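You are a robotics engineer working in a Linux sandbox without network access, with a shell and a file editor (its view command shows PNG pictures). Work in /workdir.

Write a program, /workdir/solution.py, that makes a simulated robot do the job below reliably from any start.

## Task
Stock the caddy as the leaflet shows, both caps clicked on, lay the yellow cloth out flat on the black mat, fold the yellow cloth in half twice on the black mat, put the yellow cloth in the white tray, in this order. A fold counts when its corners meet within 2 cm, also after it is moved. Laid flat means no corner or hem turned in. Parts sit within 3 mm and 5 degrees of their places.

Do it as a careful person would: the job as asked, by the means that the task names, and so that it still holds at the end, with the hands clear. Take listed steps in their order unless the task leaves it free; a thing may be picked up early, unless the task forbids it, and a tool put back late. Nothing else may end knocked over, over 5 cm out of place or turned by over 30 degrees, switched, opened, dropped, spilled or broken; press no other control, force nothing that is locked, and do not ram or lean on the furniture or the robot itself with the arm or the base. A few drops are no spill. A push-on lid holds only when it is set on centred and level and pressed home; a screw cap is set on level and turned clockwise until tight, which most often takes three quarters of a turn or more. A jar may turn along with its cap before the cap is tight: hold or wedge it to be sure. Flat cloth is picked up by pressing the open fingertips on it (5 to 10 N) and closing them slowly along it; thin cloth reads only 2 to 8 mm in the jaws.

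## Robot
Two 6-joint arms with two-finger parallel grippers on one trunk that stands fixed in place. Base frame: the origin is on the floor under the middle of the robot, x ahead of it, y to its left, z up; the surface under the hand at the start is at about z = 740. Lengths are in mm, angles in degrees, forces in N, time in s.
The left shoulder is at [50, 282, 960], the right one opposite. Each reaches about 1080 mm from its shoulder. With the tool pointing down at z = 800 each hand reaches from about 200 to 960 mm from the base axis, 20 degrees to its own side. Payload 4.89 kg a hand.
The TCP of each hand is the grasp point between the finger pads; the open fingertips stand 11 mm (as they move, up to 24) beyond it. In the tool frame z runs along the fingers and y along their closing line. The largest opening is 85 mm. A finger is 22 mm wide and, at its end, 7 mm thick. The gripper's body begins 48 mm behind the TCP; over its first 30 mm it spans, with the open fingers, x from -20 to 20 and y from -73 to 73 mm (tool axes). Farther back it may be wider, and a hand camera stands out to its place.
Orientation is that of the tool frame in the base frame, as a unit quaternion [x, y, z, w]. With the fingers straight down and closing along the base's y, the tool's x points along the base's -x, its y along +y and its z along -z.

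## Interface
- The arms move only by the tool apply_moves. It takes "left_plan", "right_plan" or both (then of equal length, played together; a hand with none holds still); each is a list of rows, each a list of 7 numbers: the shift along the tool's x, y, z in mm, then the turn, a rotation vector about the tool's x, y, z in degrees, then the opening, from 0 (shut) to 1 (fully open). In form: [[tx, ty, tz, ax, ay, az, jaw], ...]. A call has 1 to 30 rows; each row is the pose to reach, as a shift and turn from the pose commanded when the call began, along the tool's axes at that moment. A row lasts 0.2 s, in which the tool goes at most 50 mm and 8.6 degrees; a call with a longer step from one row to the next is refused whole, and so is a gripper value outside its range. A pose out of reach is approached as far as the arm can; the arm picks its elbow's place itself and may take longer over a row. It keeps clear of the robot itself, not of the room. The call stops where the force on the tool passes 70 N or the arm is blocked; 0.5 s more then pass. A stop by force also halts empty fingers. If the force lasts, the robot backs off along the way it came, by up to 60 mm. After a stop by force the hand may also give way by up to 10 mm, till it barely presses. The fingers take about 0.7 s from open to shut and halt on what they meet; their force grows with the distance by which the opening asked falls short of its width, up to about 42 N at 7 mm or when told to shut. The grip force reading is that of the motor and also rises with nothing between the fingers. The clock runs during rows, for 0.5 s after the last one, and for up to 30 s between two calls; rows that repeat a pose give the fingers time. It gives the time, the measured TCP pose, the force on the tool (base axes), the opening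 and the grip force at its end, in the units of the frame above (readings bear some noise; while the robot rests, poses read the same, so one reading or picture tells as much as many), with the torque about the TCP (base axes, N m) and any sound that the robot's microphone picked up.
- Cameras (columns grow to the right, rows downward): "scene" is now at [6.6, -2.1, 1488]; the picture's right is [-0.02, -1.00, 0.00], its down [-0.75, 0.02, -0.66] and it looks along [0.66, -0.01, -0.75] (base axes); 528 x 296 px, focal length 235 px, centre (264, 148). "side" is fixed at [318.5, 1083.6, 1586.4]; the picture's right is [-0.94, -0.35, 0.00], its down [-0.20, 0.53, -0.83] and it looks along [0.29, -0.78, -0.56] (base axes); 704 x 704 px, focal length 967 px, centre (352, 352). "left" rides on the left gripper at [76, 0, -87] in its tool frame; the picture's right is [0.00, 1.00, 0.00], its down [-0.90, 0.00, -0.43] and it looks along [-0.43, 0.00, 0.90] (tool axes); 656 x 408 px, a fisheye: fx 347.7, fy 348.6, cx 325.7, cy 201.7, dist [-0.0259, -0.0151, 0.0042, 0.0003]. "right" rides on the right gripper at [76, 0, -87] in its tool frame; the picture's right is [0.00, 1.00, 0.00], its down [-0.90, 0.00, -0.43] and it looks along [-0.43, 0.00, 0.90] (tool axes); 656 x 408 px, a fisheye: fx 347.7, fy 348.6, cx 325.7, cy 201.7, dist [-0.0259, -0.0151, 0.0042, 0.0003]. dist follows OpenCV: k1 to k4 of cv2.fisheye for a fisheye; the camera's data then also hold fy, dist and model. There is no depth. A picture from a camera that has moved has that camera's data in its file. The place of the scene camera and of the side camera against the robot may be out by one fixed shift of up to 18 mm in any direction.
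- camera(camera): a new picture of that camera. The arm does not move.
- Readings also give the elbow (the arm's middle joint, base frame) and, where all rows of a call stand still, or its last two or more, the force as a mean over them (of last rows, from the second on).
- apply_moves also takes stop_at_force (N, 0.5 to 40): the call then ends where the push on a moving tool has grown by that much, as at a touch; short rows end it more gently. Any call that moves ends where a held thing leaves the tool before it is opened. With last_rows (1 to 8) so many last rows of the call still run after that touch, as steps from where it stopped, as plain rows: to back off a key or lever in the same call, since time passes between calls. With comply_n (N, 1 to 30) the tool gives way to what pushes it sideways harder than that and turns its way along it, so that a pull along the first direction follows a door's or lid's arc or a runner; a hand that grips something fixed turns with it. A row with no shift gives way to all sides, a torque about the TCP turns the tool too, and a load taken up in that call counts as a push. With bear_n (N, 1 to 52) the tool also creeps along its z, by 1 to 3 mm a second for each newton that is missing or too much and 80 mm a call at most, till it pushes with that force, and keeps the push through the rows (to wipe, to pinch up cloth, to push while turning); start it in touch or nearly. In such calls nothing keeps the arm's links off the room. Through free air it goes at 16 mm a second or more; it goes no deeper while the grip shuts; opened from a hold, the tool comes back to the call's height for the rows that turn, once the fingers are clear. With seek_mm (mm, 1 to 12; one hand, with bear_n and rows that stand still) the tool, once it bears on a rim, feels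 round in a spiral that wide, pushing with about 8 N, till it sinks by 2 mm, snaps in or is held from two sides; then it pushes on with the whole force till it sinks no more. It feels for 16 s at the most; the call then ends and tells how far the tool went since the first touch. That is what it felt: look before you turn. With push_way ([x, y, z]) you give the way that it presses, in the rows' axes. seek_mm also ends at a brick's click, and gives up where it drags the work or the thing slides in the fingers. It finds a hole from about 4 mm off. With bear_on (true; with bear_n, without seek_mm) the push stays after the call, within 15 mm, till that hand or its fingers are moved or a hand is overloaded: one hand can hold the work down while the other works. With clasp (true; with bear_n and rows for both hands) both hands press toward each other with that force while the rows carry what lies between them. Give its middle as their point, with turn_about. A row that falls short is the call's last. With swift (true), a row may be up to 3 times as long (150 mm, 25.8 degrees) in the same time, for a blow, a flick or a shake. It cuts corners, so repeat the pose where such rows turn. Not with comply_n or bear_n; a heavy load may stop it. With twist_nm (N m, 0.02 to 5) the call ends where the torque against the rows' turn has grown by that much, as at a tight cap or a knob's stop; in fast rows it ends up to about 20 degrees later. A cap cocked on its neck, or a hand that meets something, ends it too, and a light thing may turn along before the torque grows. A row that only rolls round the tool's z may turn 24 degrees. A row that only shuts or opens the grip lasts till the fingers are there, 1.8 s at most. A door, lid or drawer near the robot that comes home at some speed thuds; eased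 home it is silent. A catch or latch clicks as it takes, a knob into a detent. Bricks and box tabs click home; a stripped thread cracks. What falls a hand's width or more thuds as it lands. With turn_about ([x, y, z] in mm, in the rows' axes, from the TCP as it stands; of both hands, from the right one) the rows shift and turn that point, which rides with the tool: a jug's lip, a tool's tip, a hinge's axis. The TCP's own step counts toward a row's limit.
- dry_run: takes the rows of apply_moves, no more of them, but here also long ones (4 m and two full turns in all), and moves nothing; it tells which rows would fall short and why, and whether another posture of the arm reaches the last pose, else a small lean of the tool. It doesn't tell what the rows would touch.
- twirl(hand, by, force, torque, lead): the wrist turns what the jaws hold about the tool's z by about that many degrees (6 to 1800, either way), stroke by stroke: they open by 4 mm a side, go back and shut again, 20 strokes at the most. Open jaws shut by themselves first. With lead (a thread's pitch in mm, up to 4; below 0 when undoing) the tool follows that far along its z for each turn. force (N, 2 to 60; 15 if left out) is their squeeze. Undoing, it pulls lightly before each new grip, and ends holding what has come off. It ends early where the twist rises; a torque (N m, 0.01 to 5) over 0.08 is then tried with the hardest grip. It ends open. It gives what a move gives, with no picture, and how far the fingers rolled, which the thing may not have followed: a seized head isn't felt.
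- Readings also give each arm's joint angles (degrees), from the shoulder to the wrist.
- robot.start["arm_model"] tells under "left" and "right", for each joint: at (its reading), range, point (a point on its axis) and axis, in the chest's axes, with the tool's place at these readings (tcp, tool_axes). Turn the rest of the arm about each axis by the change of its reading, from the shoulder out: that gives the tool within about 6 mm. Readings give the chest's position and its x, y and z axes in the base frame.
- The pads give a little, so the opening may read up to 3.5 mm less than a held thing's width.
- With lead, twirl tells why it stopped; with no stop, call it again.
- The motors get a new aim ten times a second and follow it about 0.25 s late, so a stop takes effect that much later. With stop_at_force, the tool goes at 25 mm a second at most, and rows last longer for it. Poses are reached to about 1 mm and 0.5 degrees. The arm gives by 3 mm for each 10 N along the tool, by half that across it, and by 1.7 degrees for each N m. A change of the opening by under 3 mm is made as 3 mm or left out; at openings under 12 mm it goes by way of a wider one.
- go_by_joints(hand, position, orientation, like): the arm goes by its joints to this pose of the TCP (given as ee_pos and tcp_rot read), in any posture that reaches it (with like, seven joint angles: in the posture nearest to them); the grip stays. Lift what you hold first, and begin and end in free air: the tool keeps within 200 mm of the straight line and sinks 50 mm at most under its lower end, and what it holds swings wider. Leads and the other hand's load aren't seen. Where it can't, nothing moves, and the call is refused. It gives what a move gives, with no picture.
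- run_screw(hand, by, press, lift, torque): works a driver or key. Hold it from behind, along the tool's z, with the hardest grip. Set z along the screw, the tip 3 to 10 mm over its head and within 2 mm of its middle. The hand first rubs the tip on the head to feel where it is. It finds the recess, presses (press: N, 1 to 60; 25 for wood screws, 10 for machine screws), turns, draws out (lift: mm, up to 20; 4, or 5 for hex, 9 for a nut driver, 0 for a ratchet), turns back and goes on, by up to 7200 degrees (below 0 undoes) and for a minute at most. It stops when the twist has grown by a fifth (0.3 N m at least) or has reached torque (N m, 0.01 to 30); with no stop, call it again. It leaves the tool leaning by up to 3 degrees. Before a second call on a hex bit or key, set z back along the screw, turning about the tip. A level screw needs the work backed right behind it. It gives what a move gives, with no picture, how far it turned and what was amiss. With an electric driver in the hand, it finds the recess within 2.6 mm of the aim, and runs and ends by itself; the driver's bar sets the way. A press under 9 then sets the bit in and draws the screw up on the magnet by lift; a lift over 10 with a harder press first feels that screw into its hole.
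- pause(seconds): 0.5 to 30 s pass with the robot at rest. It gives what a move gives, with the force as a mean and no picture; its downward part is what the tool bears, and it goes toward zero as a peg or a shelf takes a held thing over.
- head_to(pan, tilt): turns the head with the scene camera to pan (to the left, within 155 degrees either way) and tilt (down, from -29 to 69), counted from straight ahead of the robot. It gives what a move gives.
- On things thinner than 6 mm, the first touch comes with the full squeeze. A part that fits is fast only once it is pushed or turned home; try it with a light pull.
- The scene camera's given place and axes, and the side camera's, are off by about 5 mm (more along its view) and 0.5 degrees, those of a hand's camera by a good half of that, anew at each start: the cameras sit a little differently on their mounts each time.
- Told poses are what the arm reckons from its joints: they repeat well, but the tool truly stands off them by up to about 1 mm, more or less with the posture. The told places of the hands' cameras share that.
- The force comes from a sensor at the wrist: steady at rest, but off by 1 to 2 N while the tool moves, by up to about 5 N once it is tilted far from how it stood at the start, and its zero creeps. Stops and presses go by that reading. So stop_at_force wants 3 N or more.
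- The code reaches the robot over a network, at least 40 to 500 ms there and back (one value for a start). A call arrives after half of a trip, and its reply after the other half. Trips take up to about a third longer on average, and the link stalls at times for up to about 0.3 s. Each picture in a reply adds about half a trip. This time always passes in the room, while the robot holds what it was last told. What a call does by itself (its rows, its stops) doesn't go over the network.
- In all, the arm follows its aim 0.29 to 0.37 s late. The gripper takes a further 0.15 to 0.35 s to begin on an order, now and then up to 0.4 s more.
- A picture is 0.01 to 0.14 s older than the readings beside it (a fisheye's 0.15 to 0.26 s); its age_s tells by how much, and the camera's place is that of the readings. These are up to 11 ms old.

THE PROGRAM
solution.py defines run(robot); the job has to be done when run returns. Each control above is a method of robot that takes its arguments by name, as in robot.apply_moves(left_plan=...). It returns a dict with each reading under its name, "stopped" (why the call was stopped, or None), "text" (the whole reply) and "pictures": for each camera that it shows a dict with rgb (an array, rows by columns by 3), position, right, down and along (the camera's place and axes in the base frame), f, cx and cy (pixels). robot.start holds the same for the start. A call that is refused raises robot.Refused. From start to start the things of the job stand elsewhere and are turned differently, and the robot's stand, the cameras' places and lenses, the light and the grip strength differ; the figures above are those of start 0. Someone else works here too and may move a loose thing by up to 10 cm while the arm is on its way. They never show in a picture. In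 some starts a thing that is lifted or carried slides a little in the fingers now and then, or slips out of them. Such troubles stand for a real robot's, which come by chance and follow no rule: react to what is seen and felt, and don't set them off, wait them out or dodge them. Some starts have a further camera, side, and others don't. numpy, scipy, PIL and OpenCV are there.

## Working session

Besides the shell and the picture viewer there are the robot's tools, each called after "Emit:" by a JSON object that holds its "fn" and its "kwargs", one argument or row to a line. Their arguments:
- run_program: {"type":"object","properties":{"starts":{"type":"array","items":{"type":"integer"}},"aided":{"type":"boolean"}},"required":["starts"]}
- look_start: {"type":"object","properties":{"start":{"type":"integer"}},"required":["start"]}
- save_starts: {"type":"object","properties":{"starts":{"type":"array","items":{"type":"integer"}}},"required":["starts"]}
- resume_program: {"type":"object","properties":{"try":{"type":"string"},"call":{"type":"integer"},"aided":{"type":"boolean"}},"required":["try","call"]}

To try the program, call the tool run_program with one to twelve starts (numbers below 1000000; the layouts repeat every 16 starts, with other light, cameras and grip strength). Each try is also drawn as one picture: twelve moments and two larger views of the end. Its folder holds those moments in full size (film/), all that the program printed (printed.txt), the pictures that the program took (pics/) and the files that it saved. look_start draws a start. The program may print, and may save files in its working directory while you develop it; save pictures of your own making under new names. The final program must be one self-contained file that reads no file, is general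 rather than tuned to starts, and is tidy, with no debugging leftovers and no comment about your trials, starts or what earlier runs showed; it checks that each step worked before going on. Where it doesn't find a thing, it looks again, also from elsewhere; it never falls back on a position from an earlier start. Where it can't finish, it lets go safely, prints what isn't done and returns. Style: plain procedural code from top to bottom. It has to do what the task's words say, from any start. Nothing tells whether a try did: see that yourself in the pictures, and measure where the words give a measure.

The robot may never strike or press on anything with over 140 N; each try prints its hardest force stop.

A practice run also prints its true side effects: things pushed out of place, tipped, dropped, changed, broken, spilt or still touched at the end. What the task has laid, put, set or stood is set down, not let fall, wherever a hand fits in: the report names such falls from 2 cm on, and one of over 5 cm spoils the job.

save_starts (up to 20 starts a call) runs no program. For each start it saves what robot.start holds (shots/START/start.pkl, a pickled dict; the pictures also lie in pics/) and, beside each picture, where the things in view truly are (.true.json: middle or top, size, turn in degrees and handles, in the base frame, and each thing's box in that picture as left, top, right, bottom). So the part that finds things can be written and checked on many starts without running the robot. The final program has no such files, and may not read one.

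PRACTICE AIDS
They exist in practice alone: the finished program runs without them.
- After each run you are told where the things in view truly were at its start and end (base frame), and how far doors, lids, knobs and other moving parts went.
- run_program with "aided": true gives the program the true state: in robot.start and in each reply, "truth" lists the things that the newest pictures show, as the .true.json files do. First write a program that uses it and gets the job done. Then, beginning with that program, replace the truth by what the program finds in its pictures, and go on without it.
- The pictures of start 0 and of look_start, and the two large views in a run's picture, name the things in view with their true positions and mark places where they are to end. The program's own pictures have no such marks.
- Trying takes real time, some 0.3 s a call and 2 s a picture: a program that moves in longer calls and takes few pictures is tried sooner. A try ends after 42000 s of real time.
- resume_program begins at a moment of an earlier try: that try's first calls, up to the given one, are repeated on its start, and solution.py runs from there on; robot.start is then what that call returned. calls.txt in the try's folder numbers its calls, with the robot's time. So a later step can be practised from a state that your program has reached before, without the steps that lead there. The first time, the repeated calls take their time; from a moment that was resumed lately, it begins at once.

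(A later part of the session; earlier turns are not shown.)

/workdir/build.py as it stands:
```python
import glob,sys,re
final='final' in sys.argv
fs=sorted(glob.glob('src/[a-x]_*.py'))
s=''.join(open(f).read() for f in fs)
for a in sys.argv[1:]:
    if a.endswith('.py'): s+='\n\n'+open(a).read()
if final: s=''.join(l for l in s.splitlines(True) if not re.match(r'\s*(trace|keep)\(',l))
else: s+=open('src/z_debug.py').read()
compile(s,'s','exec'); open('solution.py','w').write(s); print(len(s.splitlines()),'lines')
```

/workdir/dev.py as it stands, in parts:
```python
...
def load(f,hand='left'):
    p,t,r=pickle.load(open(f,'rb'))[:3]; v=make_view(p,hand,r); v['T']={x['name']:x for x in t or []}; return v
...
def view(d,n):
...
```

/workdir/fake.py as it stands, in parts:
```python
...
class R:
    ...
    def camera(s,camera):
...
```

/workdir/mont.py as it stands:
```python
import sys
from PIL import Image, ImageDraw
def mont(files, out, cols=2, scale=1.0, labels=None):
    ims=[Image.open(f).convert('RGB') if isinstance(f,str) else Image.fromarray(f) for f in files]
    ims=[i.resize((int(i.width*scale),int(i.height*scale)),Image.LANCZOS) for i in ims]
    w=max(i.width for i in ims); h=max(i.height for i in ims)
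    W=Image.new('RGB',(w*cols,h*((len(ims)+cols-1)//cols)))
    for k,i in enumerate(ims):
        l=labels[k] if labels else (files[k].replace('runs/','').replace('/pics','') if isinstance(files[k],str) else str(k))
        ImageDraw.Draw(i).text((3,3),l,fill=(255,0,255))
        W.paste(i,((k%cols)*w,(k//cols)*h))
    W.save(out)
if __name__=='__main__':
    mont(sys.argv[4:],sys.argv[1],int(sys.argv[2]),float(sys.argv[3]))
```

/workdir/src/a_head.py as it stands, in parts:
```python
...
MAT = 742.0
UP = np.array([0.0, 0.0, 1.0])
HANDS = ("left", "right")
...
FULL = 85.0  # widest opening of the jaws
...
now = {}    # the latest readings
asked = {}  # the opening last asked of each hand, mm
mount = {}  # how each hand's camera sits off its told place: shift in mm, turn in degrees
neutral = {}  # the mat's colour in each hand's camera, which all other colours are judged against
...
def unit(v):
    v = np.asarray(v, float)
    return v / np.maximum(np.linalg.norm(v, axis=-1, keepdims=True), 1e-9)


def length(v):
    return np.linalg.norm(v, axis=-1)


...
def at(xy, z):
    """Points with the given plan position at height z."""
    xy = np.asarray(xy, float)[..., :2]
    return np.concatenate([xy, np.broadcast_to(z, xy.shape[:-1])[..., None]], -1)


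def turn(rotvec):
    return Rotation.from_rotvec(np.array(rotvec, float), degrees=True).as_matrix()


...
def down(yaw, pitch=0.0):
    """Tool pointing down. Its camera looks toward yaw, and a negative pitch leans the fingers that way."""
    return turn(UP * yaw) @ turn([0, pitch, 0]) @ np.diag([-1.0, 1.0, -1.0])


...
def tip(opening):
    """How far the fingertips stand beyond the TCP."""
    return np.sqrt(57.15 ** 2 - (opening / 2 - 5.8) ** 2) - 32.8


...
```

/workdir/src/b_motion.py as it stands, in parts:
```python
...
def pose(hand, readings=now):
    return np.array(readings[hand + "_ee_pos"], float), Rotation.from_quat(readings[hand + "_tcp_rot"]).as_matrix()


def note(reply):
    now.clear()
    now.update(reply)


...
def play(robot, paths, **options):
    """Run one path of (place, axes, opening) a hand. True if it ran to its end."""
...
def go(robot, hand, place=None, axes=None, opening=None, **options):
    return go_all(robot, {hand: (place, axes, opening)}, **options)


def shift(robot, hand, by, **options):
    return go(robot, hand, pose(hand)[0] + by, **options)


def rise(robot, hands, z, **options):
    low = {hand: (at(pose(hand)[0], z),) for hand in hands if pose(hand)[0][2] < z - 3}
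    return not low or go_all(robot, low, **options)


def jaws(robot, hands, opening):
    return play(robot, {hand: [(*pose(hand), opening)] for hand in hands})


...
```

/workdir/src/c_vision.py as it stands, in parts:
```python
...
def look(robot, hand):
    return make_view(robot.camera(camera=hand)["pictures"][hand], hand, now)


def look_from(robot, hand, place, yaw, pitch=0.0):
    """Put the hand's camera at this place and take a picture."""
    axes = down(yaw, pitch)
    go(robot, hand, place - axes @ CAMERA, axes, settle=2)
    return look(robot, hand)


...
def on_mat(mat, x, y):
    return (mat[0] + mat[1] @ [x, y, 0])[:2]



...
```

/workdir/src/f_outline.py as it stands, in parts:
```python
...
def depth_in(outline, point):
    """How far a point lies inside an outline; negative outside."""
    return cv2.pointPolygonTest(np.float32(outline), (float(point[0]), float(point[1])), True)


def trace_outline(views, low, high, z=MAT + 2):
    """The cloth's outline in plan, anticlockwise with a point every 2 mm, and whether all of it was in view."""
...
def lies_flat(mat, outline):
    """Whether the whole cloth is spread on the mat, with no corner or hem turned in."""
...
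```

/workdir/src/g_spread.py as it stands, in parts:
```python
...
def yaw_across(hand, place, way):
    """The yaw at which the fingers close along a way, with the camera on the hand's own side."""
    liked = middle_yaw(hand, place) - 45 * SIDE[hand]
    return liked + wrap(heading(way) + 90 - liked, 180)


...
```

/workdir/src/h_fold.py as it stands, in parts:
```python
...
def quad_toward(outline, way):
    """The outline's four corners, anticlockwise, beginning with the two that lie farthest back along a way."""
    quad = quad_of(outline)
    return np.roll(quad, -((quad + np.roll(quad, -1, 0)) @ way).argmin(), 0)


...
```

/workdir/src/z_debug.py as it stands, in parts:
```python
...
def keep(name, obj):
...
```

View /workdir/v/a.png

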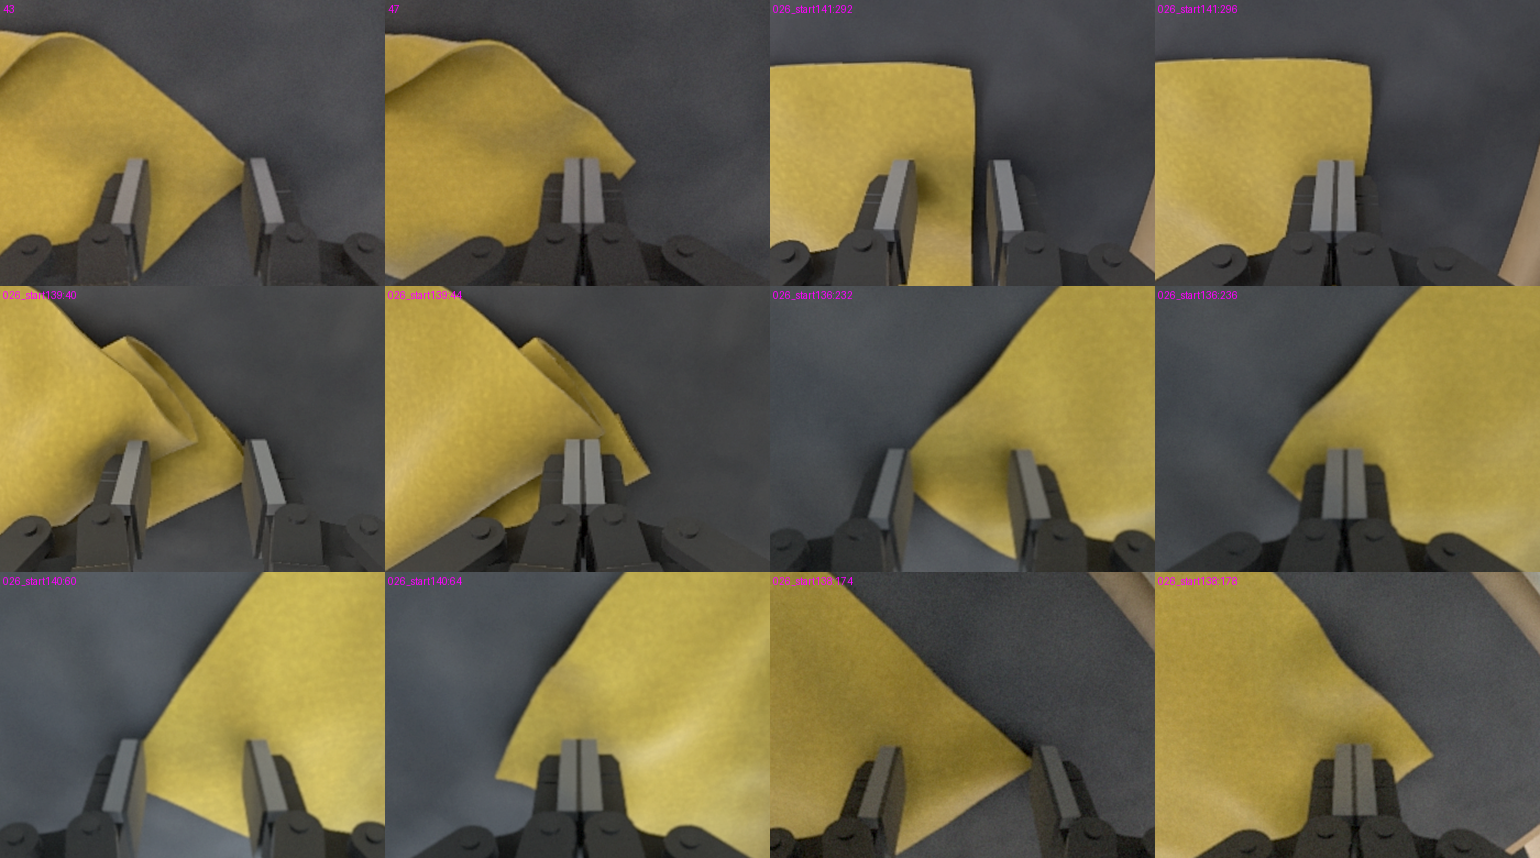

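```bash
cd /workdir && cat om.py crop.py lg.sh summ.py; ls runs | tail -15; ls runs/026_start138 | grep '^o' | tr '\n' ' '; echo; ls runs/026_start137 | grep '^o' | tr '\n' ' '; echo; ls runs/026_start145 | grep '^o' | tr '\n' ' '; python3 - <<'E'
import pickle,glob
f=sorted(glob.glob('runs/026_start143/30*_right.pkl'))
print(f)
d=pickle.load(open(f[0],'rb'))
for t in d[1]:
    if 'cloth' in t['name'] or 'tray' in t['name']: print(t)
E
```

```text
import sys,glob,cv2,numpy as np
from mont import mont
run,cols,sc=sys.argv[1],int(sys.argv[2]),float(sys.argv[3]); ims=[];lab=[]
for a in sys.argv[4:]:
    s,ns=a.split(':')
    for n in ns.split(','):
        im=cv2.imread('runs/%s_start%s/o%03d.png'%(run,s,int(n)))[45:-45,45:-45,::-1]; ims.append(np.uint8(np.clip(im*(215/np.percentile(im[...,0],90)),0,255))); lab.append(s+':'+n)
mont(ims,'v/a.png',cols,sc,lab)
from dev import *
d=sys.argv[1]; ims=[];lab=[]
for a in sys.argv[3:]:
    dd,n=(a.split(':') if ':' in a else (d,a))
    v=view(dd,int(n)); im=v['rgb'][90:350,150:500].astype(float); ims.append(np.uint8(np.clip((im/255)**.7*270,0,255))); lab.append(a)
mont(ims,'v/a.png',int(sys.argv[2]),1.1,lab)
#!/bin/bash
# lg.sh dir from to [pattern]
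awk -v a=$2 -v b=$3 '/^[0-9]/{n=$1} n>=a&&n<=b' runs/$1/log.txt | grep -E "${4:-yellow|#|jaws|left the|real}" | sed -E "s/\('(cleaning|screen|dusting|swab|spray|battery|bit|pick|leaflet|black|teal)[^)]*\) ?//g; s/\('yellow cloth', //; s/, /,/g; s/\.[0-9]([],])/\1/g" | cut -c1-150
import sys,re,glob
for d in sorted(glob.glob('runs/%s_*'%sys.argv[1])):
    out=[]
    for l in open(d+'/log.txt'):
        if l.startswith('  # V'): print(d[5:], re.sub(r"[' ]","",l[6:]).strip()); continue
        m=re.match(r'(\d+) (\S+)',l)
        if m:
            n,who=m.groups(); who=who.split('/')[0]
            if 'approached' in l: out.append('SHORT:%s@%s'%(who,n))
            elif 'left the tool' in l: out.append('LEFT@%s'%n)
            elif 'passed' in l or 'block' in l: out.append('STOP:%s@%s'%(who,n))
            if 'pinch/jaws' in l: out.append('p'+''.join(a+b for a,b in re.findall(r' ([lr]) \[.*?w([\d.]+)',l)))
        elif '# outline' in l: out.append('|')
        elif '# TRUE' in l: out.append('%s:%d'%(n,100*float(l.split(']] ')[1].split()[0])))
        elif '# AFTER' in l: out.append(l.split()[2])
    print('  ',' '.join(out))
023_start0
024_start0
025_start0
026_start136
026_start137
026_start138
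026_start139
026_start140
026_start141
026_start142
026_start143
026_start144
026_start145
026_start149
026_start150
o026.png o038.png o056.png o078.png o101.png o124.png o147.png o170.png o185.png o197.png o214.png o231.png o243.png o261.png o274.png o287.png o305.png o327.png o340.png o357.png o379.png o391.png o408.png o430.png o445.png 
o026.png o039.png o056.png o069.png o086.png o104.png o117.png o137.png o149.png o166.png o188.png o211.png o234.png o257.png o280.png o292.png o309.png o326.png o350.png o373.png o396.png o419.png 
o026.png o038.png o055.png o072.png o095.png o118.png o141.png o164.png o176.png o193.png o215.png o227.png o244.png o266.png o289.png o313.png o337.png o360.png o375.png o387.png o403.png o415.png ['runs/026_start143/300_right.pkl', 'runs/026_start143/302_right.pkl']
{'name': 'yellow cloth', 'centre': [622.0, 30.0, 744.0], 'corners': [[486.0, -117.0, 743.0], [773.0, -109.0, 747.0], [763.0, 176.0, 750.0], [472.0, 168.0, 743.0]], 'top_z': 755.0, 'own_corners': [[773.0, -109.0, 747.0], [763.0, 176.0, 750.0], [472.0, 168.0, 743.0], [486.0, -117.0, 743.0]], 'lies_open': 0.99}
{'name': 'white tray', 'top': [565.0, -289.0, 744.0], 'size': [199.0, 199.0], 'yaw': -84.0}
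```

```bash
cd /workdir && cat src/c_vision.py
```

```text
# ---------------------------------------------------------------- pictures

def make_view(picture, hand, readings):
    view = dict(picture, hand=hand)
    view["axes"] = np.array([picture["right"], picture["down"], picture["along"]], float)
    view["smooth"] = cv2.GaussianBlur(picture["rgb"].astype(np.float32), (0, 0), 0.8)
    view["tones"] = tones(view["smooth"])
    view["relief"] = tones(view["smooth"] + 20) * np.float32([1.6, 2.0, 1.0])
    place, axes = pose(hand, readings)
    half, end = readings[hand + "_width"] / 2, tip(readings[hand + "_width"])
    clear = np.ones(picture["rgb"].shape[:2], np.float32)
    for side in (-1, 1):
        pad = [(x, half + y, end + z) for x in (-12, 12) for y in (-1, 9) for z in (1, -45)]
        link = [(x, half + y, end + z) for x in (-15, 15) for y, z in ((0, -36), (9, -22), (30, -40), (36, -62), (0, -62))]
        for corners in (pad, link):
            pixels = project(view, place + (np.array(corners) * [1, side, 1]) @ axes.T)
            cv2.fillConvexPoly(clear, cv2.convexHull(np.round(pixels).astype(np.int32)), 0)
    clear[:3] = clear[-25:] = clear[:, :3] = clear[:, -3:] = 0
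    view["clear"] = clear
    return view


def look(robot, hand):
    return make_view(robot.camera(camera=hand)["pictures"][hand], hand, now)


def look_from(robot, hand, place, yaw, pitch=0.0):
    """Put the hand's camera at this place and take a picture."""
    axes = down(yaw, pitch)
    go(robot, hand, place - axes @ CAMERA, axes, settle=2)
    return look(robot, hand)


def look_both_ways(robot, hand, spot, z):
    """Two opposite views of one spot, which between them show how the camera sits on the hand."""
    yaws = middle_yaw(hand, spot) + np.array([-85, 85])
    if lean_and_yaw(hand, *pose(hand))[3] > yaws.mean():
        yaws = yaws[::-1]
    return [look_from(robot, hand, at(spot[:2] - CAMERA[0] * toward(yaw), z), yaw) for yaw in yaws]


def project(view, points, offset=None):
    """The pixels at which points of the base frame show."""
    offset = mount[view["hand"]] if offset is None else offset
    d = (points - np.asarray(view["position"])) @ (turn(offset[3:]) @ view["axes"]).T + offset[:3]
    r = np.maximum(np.hypot(d[..., 0], d[..., 1]), 1e-9)
    angle = np.minimum(np.arctan2(r, d[..., 2]), 1.5)
    if view.get("model") == "fisheye":
        bent = angle * np.polyval([*view["dist"][::-1], 1], angle ** 2)
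    else:
        bent = np.tan(angle)
    return d[..., :2] * (bent / r)[..., None] * [view["f"], view.get("fy", view["f"])] + [view["cx"], view["cy"]]


def sample(image, pixels):
    """Values of an image at pixels of any array shape; zero outside."""
    flat = np.asarray(pixels, np.float32).reshape(-1, 2)
    block = np.pad(flat, ((0, 256 - len(flat) % 256), (0, 0))).reshape(-1, 256, 2)
    values = cv2.remap(image, block, None, cv2.INTER_LINEAR).reshape(-1, *image.shape[2:])
    return values[:len(flat)].reshape(*pixels.shape[:-1], *image.shape[2:])


def plan_grid(low, high, step):
    """Plan positions, indexed by x and y."""
    return np.stack(np.meshgrid(*(np.arange(a, b, step) for a, b in zip(low, high)), indexing="ij"), -1).astype(float)


def tones(rgb):
    """Warmth, greenness and lightness, on a log scale so that light and colour cast only add to them."""
    r, g, b = np.moveaxis(np.log(rgb + 8), -1, 0)
    return np.stack([r - b, g - (r + b) / 2, g], -1)


def balance(views):
    """Take the black mat, the dark area in front of the robot, as the camera's neutral colour."""
    spots = at(plan_grid((420, -200), (840, 220), 8), MAT)
    seen = np.vstack([sample(v["tones"], project(v, spots))[shown(v, spots) > 0.99] for v in views])
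    dark = seen[:, 2] < np.percentile(seen[:, 2], 20) + 0.25
    neutral[views[0]["hand"]] = np.median(seen[dark], 0)


COLOURS = {  # for warmth, greenness and lightness: the edges (none, full) of each colour
    "teal": ([(-0.1, -0.3)], [(0.14, 0.24)], [(-0.1, 0.3)]),
    "blue": ([(-0.06, -0.18)], [(0.2, 0.14)], []),
    "white": ([(0.42, 0.28), (-0.12, -0.03)], [(0.15, 0.09)], [(0.25, 0.5)]),
    "bristle": ([(0.42, 0.28), (-0.02, 0.07)], [(0.15, 0.09)], [(0.7, 0.45)]),
    "brown": ([(0.62, 0.76), (1.25, 1.1)], [(-0.08, 0.0), (0.22, 0.15)], []),
    "red": ([(0.3, 0.55)], [(-0.03, -0.14)], []),
    "green": ([(-0.35, -0.2), (0.4, 0.25)], [(0.07, 0.16)], []),
    "black": ([(0.35, 0.2), (-0.3, -0.15)], [(0.18, 0.1)], [(0.55, 0.35)]),
    "wood": ([(0.33, 0.45), (0.85, 0.72)], [(0.02, 0.05), (0.16, 0.12)], []),
    "yellow": ([(0.55, 0.8)], [(0.14, 0.24)], []),
}


def colour_at(view, colour, points):
    """How much each point shows this colour, from 0 to 1."""
    if colour not in view:
        tone = view["tones"] - neutral[view["hand"]]
        share = view["clear"].copy()
        for k, limits in enumerate(COLOURS[colour]):
            for none, full in limits:
                share *= ramp(tone[..., k], none, full)
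        view[colour] = share
    return sample(view[colour], project(view, points))


def shown(view, points):
    return colour_at(view, "clear", points)


def edge_pixels(view, points, tangents):
    pixels = project(view, points)
    return pixels, unit(project(view, points + 0.1 * tangents) - pixels)[..., ::-1] * [1, -1]


def edge_support(view, points, tangents):
    """How clearly the picture has edges along these points, summed over their last axis."""
    pixels, normals = edge_pixels(view, points, tangents)
    across, along = (length(sample(view["relief"], pixels + 1.3 * d) - sample(view["relief"], pixels - 1.3 * d))
                     for d in (normals, normals[..., ::-1] * [1, -1]))
    return (np.tanh(np.maximum(across - 1.5 * along, 0) / 0.2) * shown(view, points)).sum(-1)


def nearest_edges(view, points, tangents, reach):
    """For each point of a model's edges: the strongest edge across it, the edge's normal, and whether there is one."""
    pixels, normals = edge_pixels(view, points, tangents)
    steps = np.arange(-reach - 2.25, reach + 2.3, 0.125)
    lines = [sample(view[kind], pixels[:, None] + steps[:, None] * normals[:, None]) for kind in ("relief", "smooth")]
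    contrast, slope = (length(line[:, 16:] - line[:, :-16]) for line in lines)
    steps = steps[8:-8]
    peak = (contrast >= np.roll(contrast, 1, 1)) & (contrast >= np.roll(contrast, -1, 1)) & (np.abs(steps) < reach + 0.7)
    merit = contrast * peak * (1 - 0.3 * (steps / (reach + 2)) ** 2)
    # The log scale finds edges in any light but draws them toward their dark side; the plain values place them.
    close = np.abs(steps - steps[merit.argmax(1), None]) <= 1.25
    found = pixels + steps[(slope * close).argmax(1), None] * normals
    in_view = shown(view, points) > 0.5
    return found, normals, in_view & (merit.max(1) > 0.06), in_view


def fit_edges(views, edges_of, place, axes, slack, reaches=(6, 4, 2.5, 1.5), calibrate=False):
    """Move a model till its edges lie on those in the views.

    slack: how far it may shift (mm) and turn (degrees) along and about its own axes.
    Gives the place, the axes and the share of its edges that were met. With calibrate, the camera's mount is fitted too.
    """
    hand = views[0]["hand"]
    x = np.r_[np.zeros(6), mount[hand] if calibrate else []]
    prior = np.r_[slack, [3, 3, 4, 0.3, 0.3, 0.3] if calibrate else []]

    def moved(x):
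        return place + axes @ x[:3], axes @ turn(x[3:6])

    def misses(x):
        p, a = moved(x)
        offset = x[6:] if calibrate else None
        return np.concatenate([((project(view, p + points @ a.T, offset) - found) * normals).sum(1)
                               for view, points, found, normals in matches])

    for reach in reaches:
        p, a = moved(x)
        matches, count = [], 0
        for view in views:
            points, tangents = edges_of((view["position"] - p) @ a)
            found, normals, good, in_view = nearest_edges(view, p + points @ a.T, tangents @ a.T, reach)
            matches.append((view, points[good], found[good], normals[good]))
            count += in_view.sum()
        scale = reach / 3

        def costs(x):
            miss = misses(x)
            return np.r_[np.sign(miss) * np.sqrt(np.log1p((miss / scale) ** 2)), x / prior]

        x = least_squares(costs, x, x_scale=prior, max_nfev=12).x
        if calibrate:
            mount[hand] = x[6:]
    return (*moved(x), (np.abs(misses(x)) < 0.8).sum() / max(count, 20))


def ring(centre, radius, count=40):
    out = at(toward(np.arange(count) * 360 / count), 0)
    return centre + radius * out, np.cross(UP, out)


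def frame_edges(half_x, half_y, trim, count):
    """Points and tangents along the sides of a rectangle, short of its corners."""
    corners = np.array([[1, 1, 0], [-1, 1, 0], [-1, -1, 0], [1, -1, 0]]) * [half_x, half_y, 0]
    sides = []
    for a, b in zip(corners, np.roll(corners, -1, 0)):
        along = unit(b - a)
        sides.append((np.linspace(a + trim * along, b - trim * along, count), np.tile(along, (count, 1))))
    return sides


def joined(curves):
    return np.vstack([c[0] for c in curves]), np.vstack([c[1] for c in curves])


def match_plan(views, colour, z, low, high, pattern, radius, yaws, step):
    """The best place, yaw and score for a flat pattern of one colour at height z.

    pattern gives, for positions in the thing's own frame, 1 where the colour belongs, -1 where it doesn't, else 0.
    """
    grid = plan_grid(low, high, step)
    seen = sum(shown(view, at(grid, z)) for view in views)
    image = (2 * sum(colour_at(view, colour, at(grid, z)) for view in views) - seen) / np.maximum(seen, 1)
    reach = step * np.ceil(radius / step)
    around = plan_grid((-reach, -reach), (reach + 1, reach + 1), step)
    best = None, 0.0, -1.0
    for yaw in yaws:
        kernel = pattern(around @ turn(UP * yaw)[:2, :2]).astype(np.float32)
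        kernel /= np.where(kernel > 0, 2 * (kernel > 0).sum(), 2 * (kernel < 0).sum())
        score = cv2.filter2D(image, -1, kernel, borderType=cv2.BORDER_CONSTANT)
        if score.max() > best[2]:
            best = grid[np.unravel_index(score.argmax(), score.shape)], yaw, score.max()
    return best


def outside_box(xy, half_x, half_y):
    """How far positions lie outside a rectangle; negative inside."""
    return np.maximum(np.abs(xy[..., 0]) - half_x, np.abs(xy[..., 1]) - half_y)


# ---------------------------------------------------------------- the mat

MAT_HALF = (229.0, 249.5)


def mat_edges(eye):
    return joined(frame_edges(*MAT_HALF, 20, 60))


def mat_pattern(xy):
    out = outside_box(xy, *MAT_HALF)
    return np.where((out > -40) & (out < 15), -np.sign(out), 0)


def find_mat(robot, hand):
    """Find the mat with this hand's camera and calibrate that on it. Gives its middle and axes."""
    side, views = SIDE[hand], []
    for place, yaw, pitch in (((610, 130 * side, 1150), -90 * side, 12), ((520, 0, 1150), 0, 5),
                              ((680, 0, 1150), 0, 15), ((560, -80 * side, 1150), -90 * side, 12)):
        views.append(look_from(robot, hand, place, yaw, pitch))
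        if len(views) == 2:
            balance(views)
        if len(views) >= 2:
            middle, yaw, score = match_plan(views, "black", MAT, (200, -500), (1100, 500), mat_pattern, 360, range(-30, 31, 2), 5)
            if score > 0.3:
                break
    else:
        raise Stuck("the black mat was not found")
    slack = [10, 10, 0.05, 0.05, 0.05, 3]
    *mat, met = fit_edges(views, mat_edges, at(middle, MAT), turn(UP * yaw), slack, (9, 6, 4, 2.5, 1.5), True)
    views += look_both_ways(robot, hand, on_mat(mat, -185, 205 * side), 980)
    *mat, met = fit_edges(views, mat_edges, *mat, slack, (6, 4, 2.5, 1.5), True)
    trace("mat", hand, score, mat[0], heading(mat[1][:, 0]), met, mount[hand], neutral[hand])
    return mat


def on_mat(mat, x, y):
    return (mat[0] + mat[1] @ [x, y, 0])[:2]



def in_mat(mat, points):
    """Plan positions in the mat's own frame."""
    return (np.asarray(points)[..., :2] - mat[0][:2]) @ mat[1][:2, :2]


def floor_at(mat, point):
    return MAT if outside_box(in_mat(mat, point), *MAT_HALF) < 0 else TABLE
```

```bash
cd /workdir && python3 om.py 026 5 0.85 138:56,78,101,124,147 137:166,188,211,234,257 145:244,266,289,313,337 && python3 summ.py 026 | grep -E '^026' | cut -c1-120
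```

```text
026_start136 {in:16,bite:24,away:1,off:[(0,-4),(45,-4),(55,30)],o1:26,o2:60,at2:0.45,hang:0}
026_start137 {in:16,bite:34,away:0,off:[(0,60)],o1:34,o2:44,at2:0.45,hang:1}
026_start138 {in:16,bite:34,away:0,off:[(0,-4),(45,-4),(55,30)],o1:26,o2:44,at2:0.45,hang:0}
026_start139 {in:16,bite:24,away:0,off:[(0,60)],o1:34,o2:60,at2:0.33,hang:0}
026_start140 {in:44,bite:34,away:1,off:[(0,60)],o1:34,o2:60,at2:0.33,hang:0}
026_start141 {in:44,bite:24,away:0,off:[(0,-4),(45,-4),(55,30)],o1:34,o2:60,at2:0.45,hang:0}
026_start142 {in:16,bite:34,away:0,off:[(0,-4),(45,-4),(55,30)],o1:26,o2:44,at2:0.33,hang:1}
026_start143 {in:16,bite:24,away:1,off:[(0,60)],o1:34,o2:44,at2:0.33,hang:0}
026_start144 {in:44,bite:24,away:0,off:[(0,60)],o1:26,o2:60,at2:0.33,hang:0}
026_start145 {in:44,bite:34,away:0,off:[(0,-4),(45,-4),(55,30)],o1:34,o2:60,at2:0.45,hang:1}
026_start149 {in:16,bite:24,away:1,off:[(0,-4),(45,-4),(55,30)],o1:26,o2:44,at2:0.45,hang:1}
026_start150 {in:44,bite:24,away:1,off:[(0,-4),(45,-4),(55,30)],o1:26,o2:44,at2:0.33,hang:1}
```

View /workdir/v/a.png

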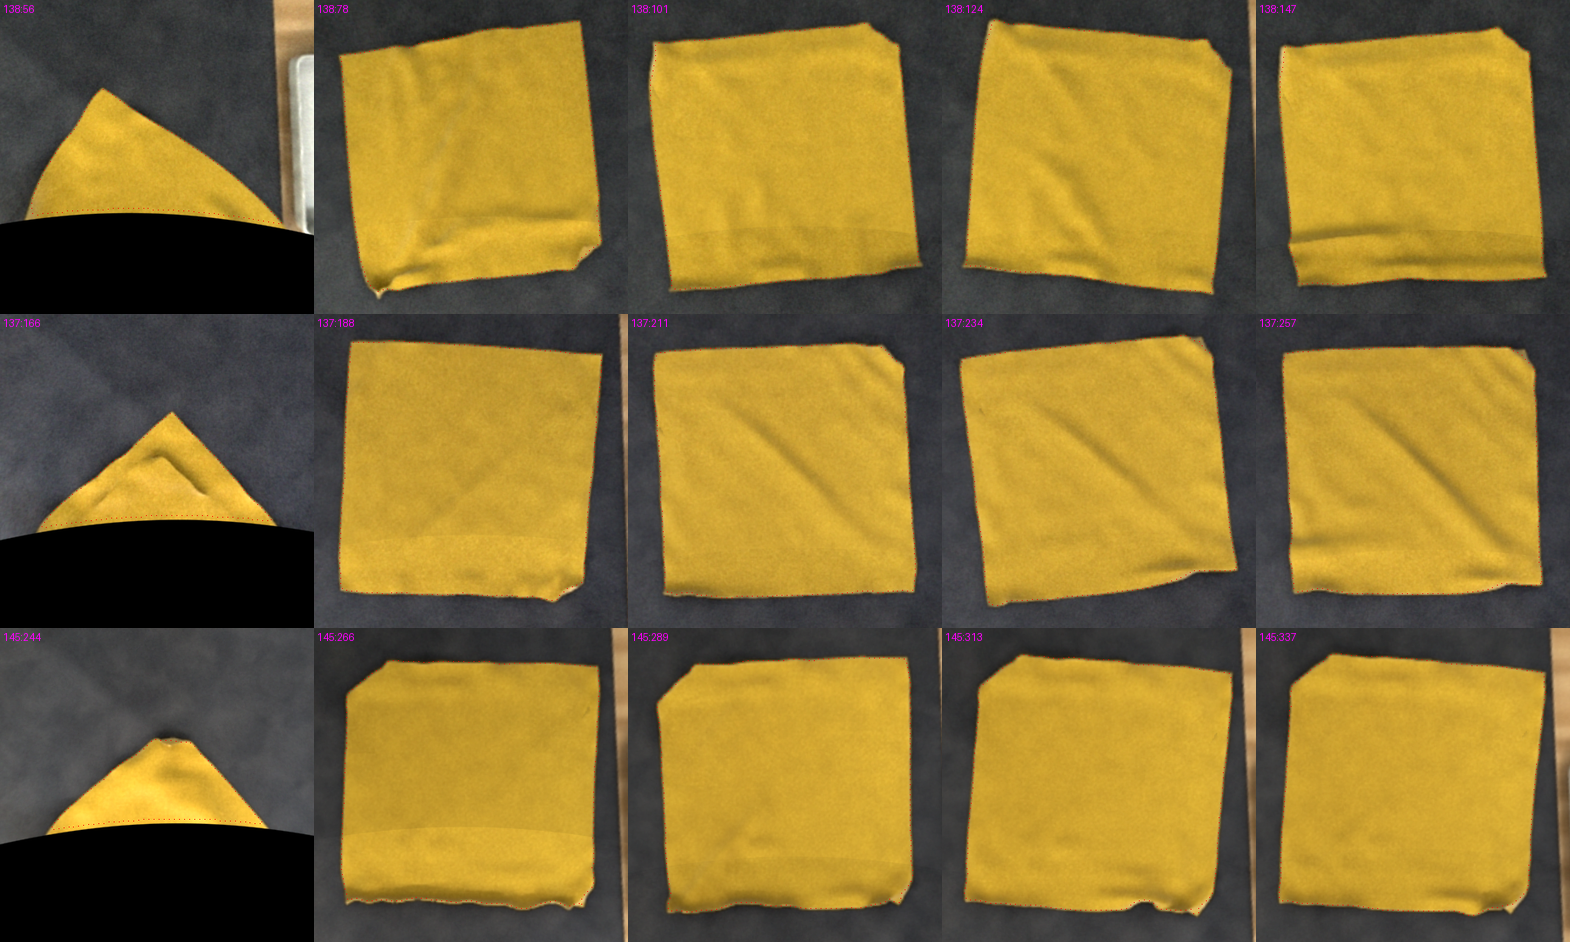

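```bash
cd /workdir && cat x_p2.py | head -30; cat dev.py mont.py; grep '# mat' runs/026_start138/log.txt; ./lg.sh 026_start138 76 102 . | cut -c1-140
```

```text
def truth(robot, hand="right", cam=None):
    r = robot.camera(camera=cam or hand)
    T = {t["name"]: t for t in r["truth"]}
    return np.array(T["yellow cloth"]["own_corners"]) if "yellow cloth" in T else None

def gaps(c):
    return [round(float(length(c[i] - c[j]))) for i in range(4) for j in range(i)]

def run(robot):
    note(robot.start)
    for hand in HANDS:
        asked[hand], mount[hand] = FULL, np.zeros(6)
    h = "right"
    def grab(place, opening, force):
        rise(robot, [h], 850)
        go(robot, h, at(place, 850), down(-1), opening)
        go(robot, h, at(place, MAT + tip(opening) + 12), step=15)
        play(robot, {h: [(*pose(h), opening)] * 9}, bear_n=force)
        jaws(robot, [h], 0)
        shift(robot, h, 12 * UP, step=5, settle=1)
        truth(robot)
    place, way = np.array([680., -40.5]), toward(-91)
    grab(place, 50, 9)
    def path(stations):
        return {h: [tips_at(at(place + way * s, MAT + z), -1, way * lean) for s, z, lean in stations]}
    go_through(robot, path([(0, 150, 0), (-70, 155, 0)]), step=25, ease=3, settle=2)
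    truth(robot, cam="side")
    go_through(robot, path([(-60, 130, 10), (40, 40, 40), (90, 20, 40)]), step=25, ease=2)
    trace(gaps(truth(robot))); truth(robot, cam="side")
    jaws(robot, [h], 30)
import glob,pickle,sys
src=''.join(open(f).read() for f in sorted(glob.glob('/workdir/src/[a-x]_*.py')))
exec(compile(src,'sol','exec'))
np.set_printoptions(precision=2,suppress=True,linewidth=200)
from mont import mont
if 'pose' not in globals():
    def pose(h,r): return np.array(r[h+'_ee_pos'],float),Rotation.from_quat(r[h+'_tcp_rot']).as_matrix()
for h in HANDS: mount[h]=np.zeros(6)
def load(f,hand='left'):
    p,t,r=pickle.load(open(f,'rb'))[:3]; v=make_view(p,hand,r); v['T']={x['name']:x for x in t or []}; return v
def draw(v,P,s=2,box=None,col=(255,0,0)):
    im=cv2.resize((v['rgb']*(.6+.4*v['clear'][...,None])).astype(np.uint8),None,fx=s,fy=s,interpolation=cv2.INTER_CUBIC)
    U=project(v,P)*s+(s-1)/2
    for u in U: cv2.circle(im,tuple(np.round(u).astype(int)),1,col,-1)
    if box:
        c=np.clip(np.round((U.min(0)+U.max(0))/2).astype(int),box,np.array(im.shape[1::-1])-box); im=im[c[1]-box[1]:c[1]+box[1],c[0]-box[0]:c[0]+box[0]]
    return im
def trace(*a): print(*a)
def keep(*a): pass
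def view(d,n):
    f=glob.glob('/workdir/runs/%s/%03d_*.pkl'%(d,n))[0]; hand=f[:-4].split('_')[-1]
    p,t,r,m,ne=pickle.load(open(f,'rb')); mount.update(m); neutral.update(ne); note(r)
    num=lambda g:int(g.split('/')[-1].split('_')[0])
    k=sorted(glob.glob('/workdir/runs/%s/[0-9]*_%s.pkl'%(d,hand)),key=num).index(f)
    ps=[g for g in sorted(glob.glob('/workdir/runs/%s/pics/*_%s.png'%(d,hand)),key=num) if num(g)>0]
    p['rgb']=cv2.imread(ps[k])[...,::-1].copy()
    v=make_view(p,hand,r); v['T']={x['name']:x for x in t or []}; return v
import sys
from PIL import Image, ImageDraw
def mont(files, out, cols=2, scale=1.0, labels=None):
    ims=[Image.open(f).convert('RGB') if isinstance(f,str) else Image.fromarray(f) for f in files]
    ims=[i.resize((int(i.width*scale),int(i.height*scale)),Image.LANCZOS) for i in ims]
    w=max(i.width for i in ims); h=max(i.height for i in ims)
    W=Image.new('RGB',(w*cols,h*((len(ims)+cols-1)//cols)))
    for k,i in enumerate(ims):
        l=labels[k] if labels else (files[k].replace('runs/','').replace('/pics','') if isinstance(files[k],str) else str(k))
        ImageDraw.Draw(i).text((3,3),l,fill=(255,0,255))
        W.paste(i,((k%cols)*w,(k//cols)*h))
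    W.save(out)
if __name__=='__main__':
    mont(sys.argv[4:],sys.argv[1],int(sys.argv[2]),float(sys.argv[3]))
  # mat left 0.84 [651.73  14.62 742.  ] 2.42 1.00 [-1.05  0.27 -0.2  -0.22  0.17 -0.01] [-0.07  0.01  3.66]
  # mat right 0.81 [651.23  14.29 742.  ] 2.43 0.96 [ 0.3   3.   -0.61 -0.27 -0.05  0.08] [-0.02  0.01  3.79]
76 CAM right spread_cloth/see_cloth [[496,75,761],[547,-157,758],[815,-156,743],[775,127,743]],0.94,761.0)
77 see_cloth/go_through 6 t155 1s r [720,-55,1082] F[0,0,0] w50.3 g0  
78 CAM right spread_cloth/see_cloth
  # outline 2 True 0.97 [-152.93 -190.76] [155.12 107.38]
  # TRUE [[496,75,761],[547,-157,758],[815,-156,743],[775,127,743]] 0.94 761.00 gaps [238,268,284,286,365,394]
  # flat? 0.97 [280.57 288.32 290.29 287.26] [12.86 23.7   4.74  2.27]
  # hems [(array([ 154.,-176.]),array([125.,107.]),0.25)]
79 pinch/go_through 13 t160 3s l [762,111,890] F[0,-1,1] w33.7 g0 r [799,-140,890] F[0,0,1] w34.3 g0  
80 pinch/go_through 3 t162 1s l [763,111,810] F[0,0,1] w33.7 g0 r [799,-140,809] F[1,1,1] w34.3 g0  
81 pinch/go_through 9 t165 2s l [763,111,769] F[0,0,1] w33.7 g0  
82 pinch/go_through 8 t167 1s r [799,-141,769] F[0,1,1] w34.3 g0  
83 CAM left lay_by_hem/pinch
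  # still there 1.00 113
84 lay_by_hem/pinch 8 t170 4s l [763,111,766] F[-1,0,5] w33.7 g1 r [799,-140,766] F[0,1,5] w34.3 g1  
85 pinch/jaws 1 t171 4s l [763,110,767] F[-2,0,7] w2.4 g41 r [799,-140,767] F[-2,0,6] w2.4 g41  
86 pinch/go_through 3 t172 5s l [764,111,776] F[0,0,0] w2.4 g40 r [799,-140,776] F[1,1,0] w2.4 g41  
87 CAM left lay_by_hem/pinch [[505,81,760],[558,-166,757],[803,-158,752],[762,126,752]],0.95,766.0)
88 CAM right lay_by_hem/pinch
89 carry/go_through 13 t176 11s l [667,87,1086] F[0,1,0] w2.4 g41 r [681,-167,1086] F[0,1,0] w2.4 g41  
90 CAM scene lay_by_hem/hang_between [[668,83,800],[676,-163,813],[683,-185,1061],[667,102,1061]],0.13,1075.0)
91 carry/go_through 16 t180 19s l [548,83,773] F[0,-1,0] w2.4 g40 r [560,-171,773] F[0,1,1] w2.0 g41  
92 draw_off/jaws 1 t182 8s l [548,83,772] F[0,0,1] w50.0 g0 r [560,-171,773] F[0,1,1] w50.0 g0  
93 CAM left lay_toward_robot/draw_off [[812,105,743],[799,-149,743],[542,-188,759],[531,96,758]],0.97,759.0)
94 CAM right lay_toward_robot/draw_off
95 draw_off/go_through 9 t185 7s l [468,79,803] F[1,0,1] w50.0 g0 r [480,-174,803] F[0,0,1] w50.0 g0  
96 rise/go_through 4 t186 1s l [468,80,900] F[1,-1,0] w50.0 g0 r [480,-174,900] F[0,1,0] w50.0 g0  
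97 park/go_through 11 t189 2s l [430,440,1000] F[0,0,1] w84.8 g0  
98 see_cloth/go_through 14 t193 2s r [553,-41,1076] F[0,0,0] w50.0 g0  
99 CAM right spread_cloth/see_cloth [[797,111,743],[796,-142,743],[538,-195,756],[509,96,754]],0.98,757.0)
100 see_cloth/go_through 6 t195 1s r [721,-55,1082] F[-1,0,1] w50.0 g0  
101 CAM right spread_cloth/see_cloth
  # outline 2 True 1.01 [-137.97 -203.83] [166.4  104.71]
  # TRUE [[797,111,743],[796,-142,743],[538,-195,756],[509,96,754]] 0.98 757.00 gaps [253,264,289,292,373,401]
  # flat? 1.01 [291.8  292.36 293.01 298.61] [ 3.67  6.6  22.2  13.7 ]
  # hems [(array([-136.,  86.]),array([-119.,-203.]),0.89)]
102 pinch/go_through 12 t199 3s l [525,80,890] F[0,0,1] w34.3 g0 r [551,-178,889] F[1,0,1] w34.0 g0  
```

```bash
cd /workdir && cat > x_lib.py <<'E'
V = {}
def begin(robot, m, yaw, ml, mr, nl, nr):
    note(robot.start)
    for hand in HANDS:
        asked[hand] = now[hand + "_width"] if now[hand + "_width"] > 12 else 0
        asked[hand] = min(asked[hand], FULL)
    mount.update(left=np.array(ml), right=np.array(mr)); neutral.update(left=np.array(nl), right=np.array(nr))
    return [np.array([*m, 742.]), turn(UP * yaw)]

def truth(robot, cam="right"):
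    T = {t["name"]: t for t in robot.camera(camera=cam)["truth"]}
    return np.array(T["yellow cloth"]["own_corners"]) if "yellow cloth" in T else None

def gaps(c):
    return sorted(round(float(length(c[i] - c[j]))) for i in range(4) for j in range(i))
E
cat > mk.py <<'E'
import sys,re,subprocess
d,x=sys.argv[1:3]
L=[l for l in open('runs/%s/log.txt'%d) if l.startswith('  # mat')]
P=[[list(map(float,g.split())) for g in re.findall(r'\[([^]]*)\]',l)] for l in L]
yaw=float(L[0].split(']')[1].split()[0])
open('x_tmp.py','w').write(open('x_lib.py').read()+'\nSETUP = %r\n'%((P[0][0][:2],yaw,P[0][1],P[1][1],P[0][2],P[1][2]),)+open(x).read())
subprocess.run(['python3','build.py','x_tmp.py'])
E
cat > x_e1.py <<'E'
def run(robot):
    mat = begin(robot, *SETUP)
    h = "right"
    def survey():
        v = look_from(robot, h, at(on_mat(mat, 20, -50), 1080), 0, 12)
        o, _ = trace_outline([v], mat[0][:2] - 300, mat[0][:2] + 300)
        keep("outline", ([v], o)); lies_flat(mat, o)
        return o
    o = survey()
    q = quad_toward(o, mat[1][:2, 0])
    for c, force in ((q[2], 3), (q[3], 3)):
        out = unit(c - q.mean(0))
        edge = o[length(o - c).argmin()]
        p = edge - 6 * out
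        go(robot, h, at(p, 850), down(yaw_across(h, p, out)), 0)
        go(robot, h, at(p, MAT + tip(0) + 12), ease=2)
        look(robot, h)
        play(robot, {h: [(*pose(h), 0)] * 8}, bear_n=force)
        shift(robot, h, at(-35 * out, 0), step=5, bear_n=force)
        look(robot, h)
        shift(robot, h, 50 * UP + at(20 * out, 0))
        look(robot, h)
    survey()
E
python3 mk.py 026_start138 x_e1.py
```

```text
1487 lines
```

Emit:
{"fn": "resume_program", "kwargs": {
  "try": "026_start138",
  "call": 101,
  "aided": true
}}

```text
start 138: the program ran to its end; ended at 222 s after 20 calls; force stops 0; side effects: none; picture: runs/027_start138/film.png
truly, at the start (base frame, mm): cleaning caddy middle [627.0, 406.0, 756.0], turned -164.0 degrees; screen spray middle [761.0, 353.0, 792.0], turned 1.0 degrees; dusting brush middle [484.0, 330.0, 787.0], turned -70.0 degrees; swab tube middle [700.0, 296.0, 773.0], turned 176.0 degrees; spray cap middle [567.0, 301.0, 754.0], turned 152.0 degrees; swab tube top middle [476.0, 413.0, 750.0], turned 157.0 degrees; yellow cloth middle [932.0, -305.0, 765.0], its own corners [[919.0, -321.0, 742.0], [1030.0, -302.0, 742.0], [907.0, -366.0, 741.0], [839.0, -339.0, 741.0]], 19% lying open; black mat top [652.0, 14.0, 742.0], turned -88.0 degrees; white tray top [597.0, -354.0, 744.0], turned -88.0 degrees; white tray middle [597.0, -354.0, 752.0], turned -88.0 degrees; bit packet middle [675.0, -531.0, 748.0], turned -2.0 degrees; pick tin middle [770.0, -527.0, 748.0], turned -88.0 degrees; battery packet middle [555.0, -536.0, 748.0], turned 5.0 degrees; leaflet middle [1001.0, 31.0, 873.0], turned -86.0 degrees
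truly, at the end (base frame, mm): cleaning caddy middle [627.0, 406.0, 756.0], turned -164.0 degrees; screen spray middle [761.0, 353.0, 792.0], turned 1.0 degrees; dusting brush middle [484.0, 330.0, 787.0], turned -70.0 degrees; swab tube middle [700.0, 296.0, 773.0], turned 176.0 degrees; spray cap middle [567.0, 301.0, 754.0], turned 152.0 degrees; swab tube top middle [476.0, 413.0, 750.0], turned 157.0 degrees; yellow cloth middle [666.0, -33.0, 744.0], its own corners [[799.0, 119.0, 743.0], [779.0, -127.0, 743.0], [539.0, -195.0, 756.0], [509.0, 96.0, 754.0]], 96% lying open; black mat top [652.0, 14.0, 742.0], turned -88.0 degrees; white tray top [597.0, -354.0, 744.0], turned -88.0 degrees; leaflet middle [1001.0, 31.0, 873.0], turned -86.0 degrees; white tray middle [597.0, -354.0, 752.0], turned -88.0 degrees
truly, parts that move: teal kit box right front ear turns from 90 (shut) to 0 (open) degrees: -0 at the start, -0 to -0 on the way, -0 at the end; teal kit box inner wall turns from 90 (shut) to 0 (open) degrees: -0 at the start, -0 to -0 on the way, -0 at the end; teal kit box wall top turns from 90 (shut) to 0 (open) degrees: -0 at the start, -0 to -0 on the way, -0 at the end; teal kit box left front ear turns from 90 (shut) to 0 (open) degrees: -0 at the start, -0 to -0 on the way, -0 at the end
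```

```bash
cd /workdir && ./lg.sh 027_start138 0 30 . | cut -c1-130; ls runs/027_start138 | grep '^o'; cat > ex.py <<'E'
from dev import *
import os
d=sys.argv[1]; ims=[];lab=[]
for a in sys.argv[3:]:
    dd,n=(a.split(':') if ':' in a else (d,a))
    if '_' not in dd: dd=d.split('_')[0]+'_start'+dd
    if n[0]=='o':
        im=cv2.imread('runs/%s/o%03d.png'%(dd,int(n[1:])))[45:-45,45:-45,::-1]; im=np.uint8(np.clip(im*(215/np.percentile(im[...,0],90)),0,255)); im=cv2.resize(im,(300,300),interpolation=cv2.INTER_AREA)
    else:
        v=view(dd,int(n)); im=v['rgb'][60:360,175:475].astype(float); im=np.uint8(np.clip((im/255)**.7*270,0,255))
    ims.append(im); lab.append(a)
mont(ims,'v/a.png',int(sys.argv[2]),1.0,lab)
E
python3 ex.py 027_start138 4 o2 5 8 10 13 16 18 o20
```

```text
1 survey/go_through 5 t197 2s r [729,-34,979] F[0,0,0] w50.0 g0  
2 CAM right survey [[797,111,743],[796,-142,743],[538,-195,756],[509,96,754]],0.98,757.0) ('white tray',[597,-354,752],0)
  # TRUE [[797,111,743],[796,-142,743],[538,-195,756],[509,96,754]] 0.98 757.00 gaps [253,264,289,292,373,401]
  # flat? 0.91 [253.9  294.44 270.49 299.1 ] [ 0.15 -0.95 14.11 12.36]
3 go_through 7 t199 2s r [799,-156,850] F[0,0,0] w0.0 g32  
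4 go_through 3 t200 1s r [799,-157,777] F[0,1,1] w0.0 g33  
5 CAM right  
6  8 t203 4s r [799,-157,770] F[0,0,1] w0.0 g33  
7 shift/go_through 8 t205 6s r [774,-133,768] F[1,-1,3] w0.0 g33  
8 CAM right  [[797,111,743],[773,-118,743],[539,-195,756],[509,96,754]],0.95,763.0)
9 shift/go_through 2 t206 3s r [788,-147,816] F[0,0,0] w0.0 g33  
10 CAM right  [[797,111,743],[779,-127,743],[539,-195,756],[509,96,754]],0.96,761.0)
11 go_through 12 t210 3s r [793,114,849] F[0,0,1] w0.0 g33  
12 go_through 3 t211 2s r [795,113,778] F[0,0,2] w0.0 g32  
13 CAM right  [[797,111,742],[779,-127,743],[539,-195,756],[509,96,754]],0.96,761.0)
14  8 t214 7s r [795,113,778] F[0,0,3] w0.0 g32  
15 shift/go_through 8 t216 6s r [774,85,771] F[0,1,0] w0.0 g33  
16 CAM right  [[799,119,743],[779,-127,743],[539,-195,756],[509,96,754]],0.96,761.0)
17 shift/go_through 2 t217 2s r [785,101,820] F[0,0,0] w0.0 g32  
18 CAM right 
19 survey/go_through 21 t222 4s r [730,-34,980] F[0,0,0] w0.0 g33  
20 CAM right survey
  # TRUE [[799,119,743],[779,-127,743],[539,-195,756],[509,96,754]] 0.96 761.00 gaps [247,250,291,293,350,408]
  # flat? 0.88 [256.27 295.99 255.19 297.96] [-0.07 -0.37 20.27 15.56]
real time 48.01
o002.png
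o020.png
```

View /workdir/v/a.png

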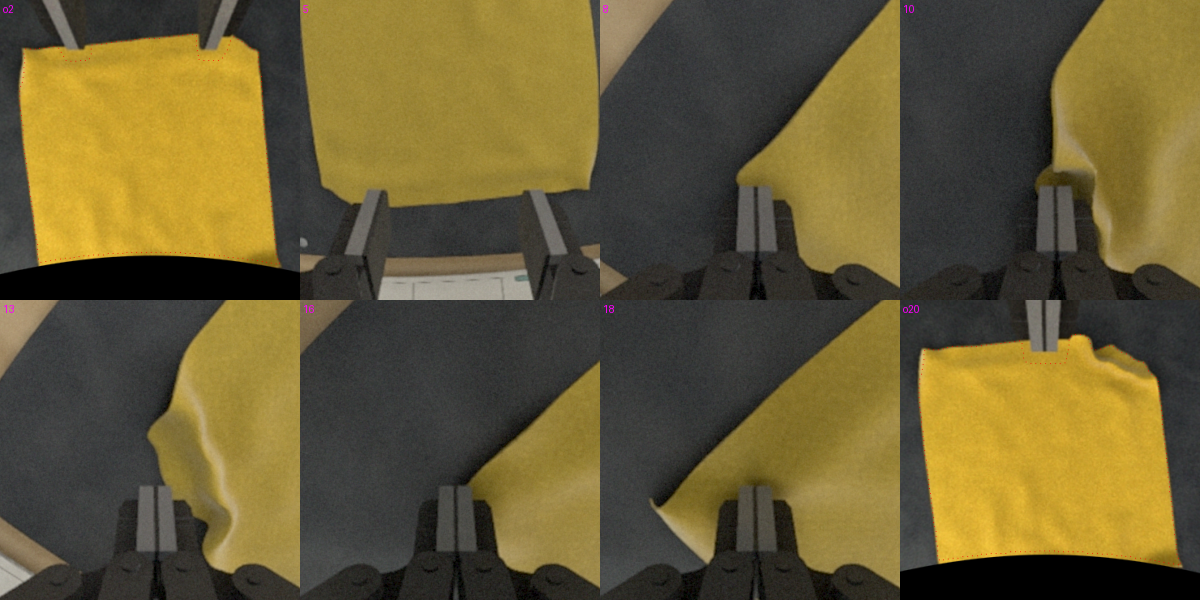

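```bash
cd /workdir && ls runs/027_start138/pics | head -4 && cat >> x_lib.py <<'E'

def survey(robot, mat, h="right"):
    rise(robot, [h], 850)
    v = look_from(robot, h, at(on_mat(mat, -50, -50), 1130), 0, 14)
    o, _ = trace_outline([v], mat[0][:2] - 300, mat[0][:2] + 300)
    keep("outline", ([v], o)); lies_flat(mat, o)
    return o
E
cat > x_e1.py <<'E'
def run(robot):
    mat = begin(robot, *SETUP)
    h = "right"
    jaws(robot, [h], 85)
    v = look_from(robot, h, at(on_mat(mat, -150, -50), 1170), 0, 5)
    o, _ = trace_outline([v], mat[0][:2] - 300, mat[0][:2] + 300)
    keep("outline", ([v], o)); lies_flat(mat, o)
    q = quad_toward(o, mat[1][:2, 0])
    for c in (q[1], q[0]):
        out = unit(c - q.mean(0))
        D = -depth_in(o, c)
        p = c - (2 * D + 25) * out
        go(robot, h, at(p, 850), down(yaw_across(h, p, out)), 0)
        go(robot, h, at(p, MAT + tip(0) + 3.5), ease=2, step=20)
        look(robot, h)
        shift(robot, h, at((D + 20) * out, 0), step=8)
        look(robot, h)
        shift(robot, h, at((D + 20) * out, 0), step=8)
        look(robot, h)
        shift(robot, h, 50 * UP)
    jaws(robot, [h], 85)
    v = look_from(robot, h, at(on_mat(mat, -150, -50), 1170), 0, 5)
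    o, _ = trace_outline([v], mat[0][:2] - 300, mat[0][:2] + 300)
    keep("outline", ([v], o)); lies_flat(mat, o)
E
python3 mk.py 026_start138 x_e1.py
```

```text
127_right.json
127_right.png
129_right.json
129_right.png
1495 lines
```

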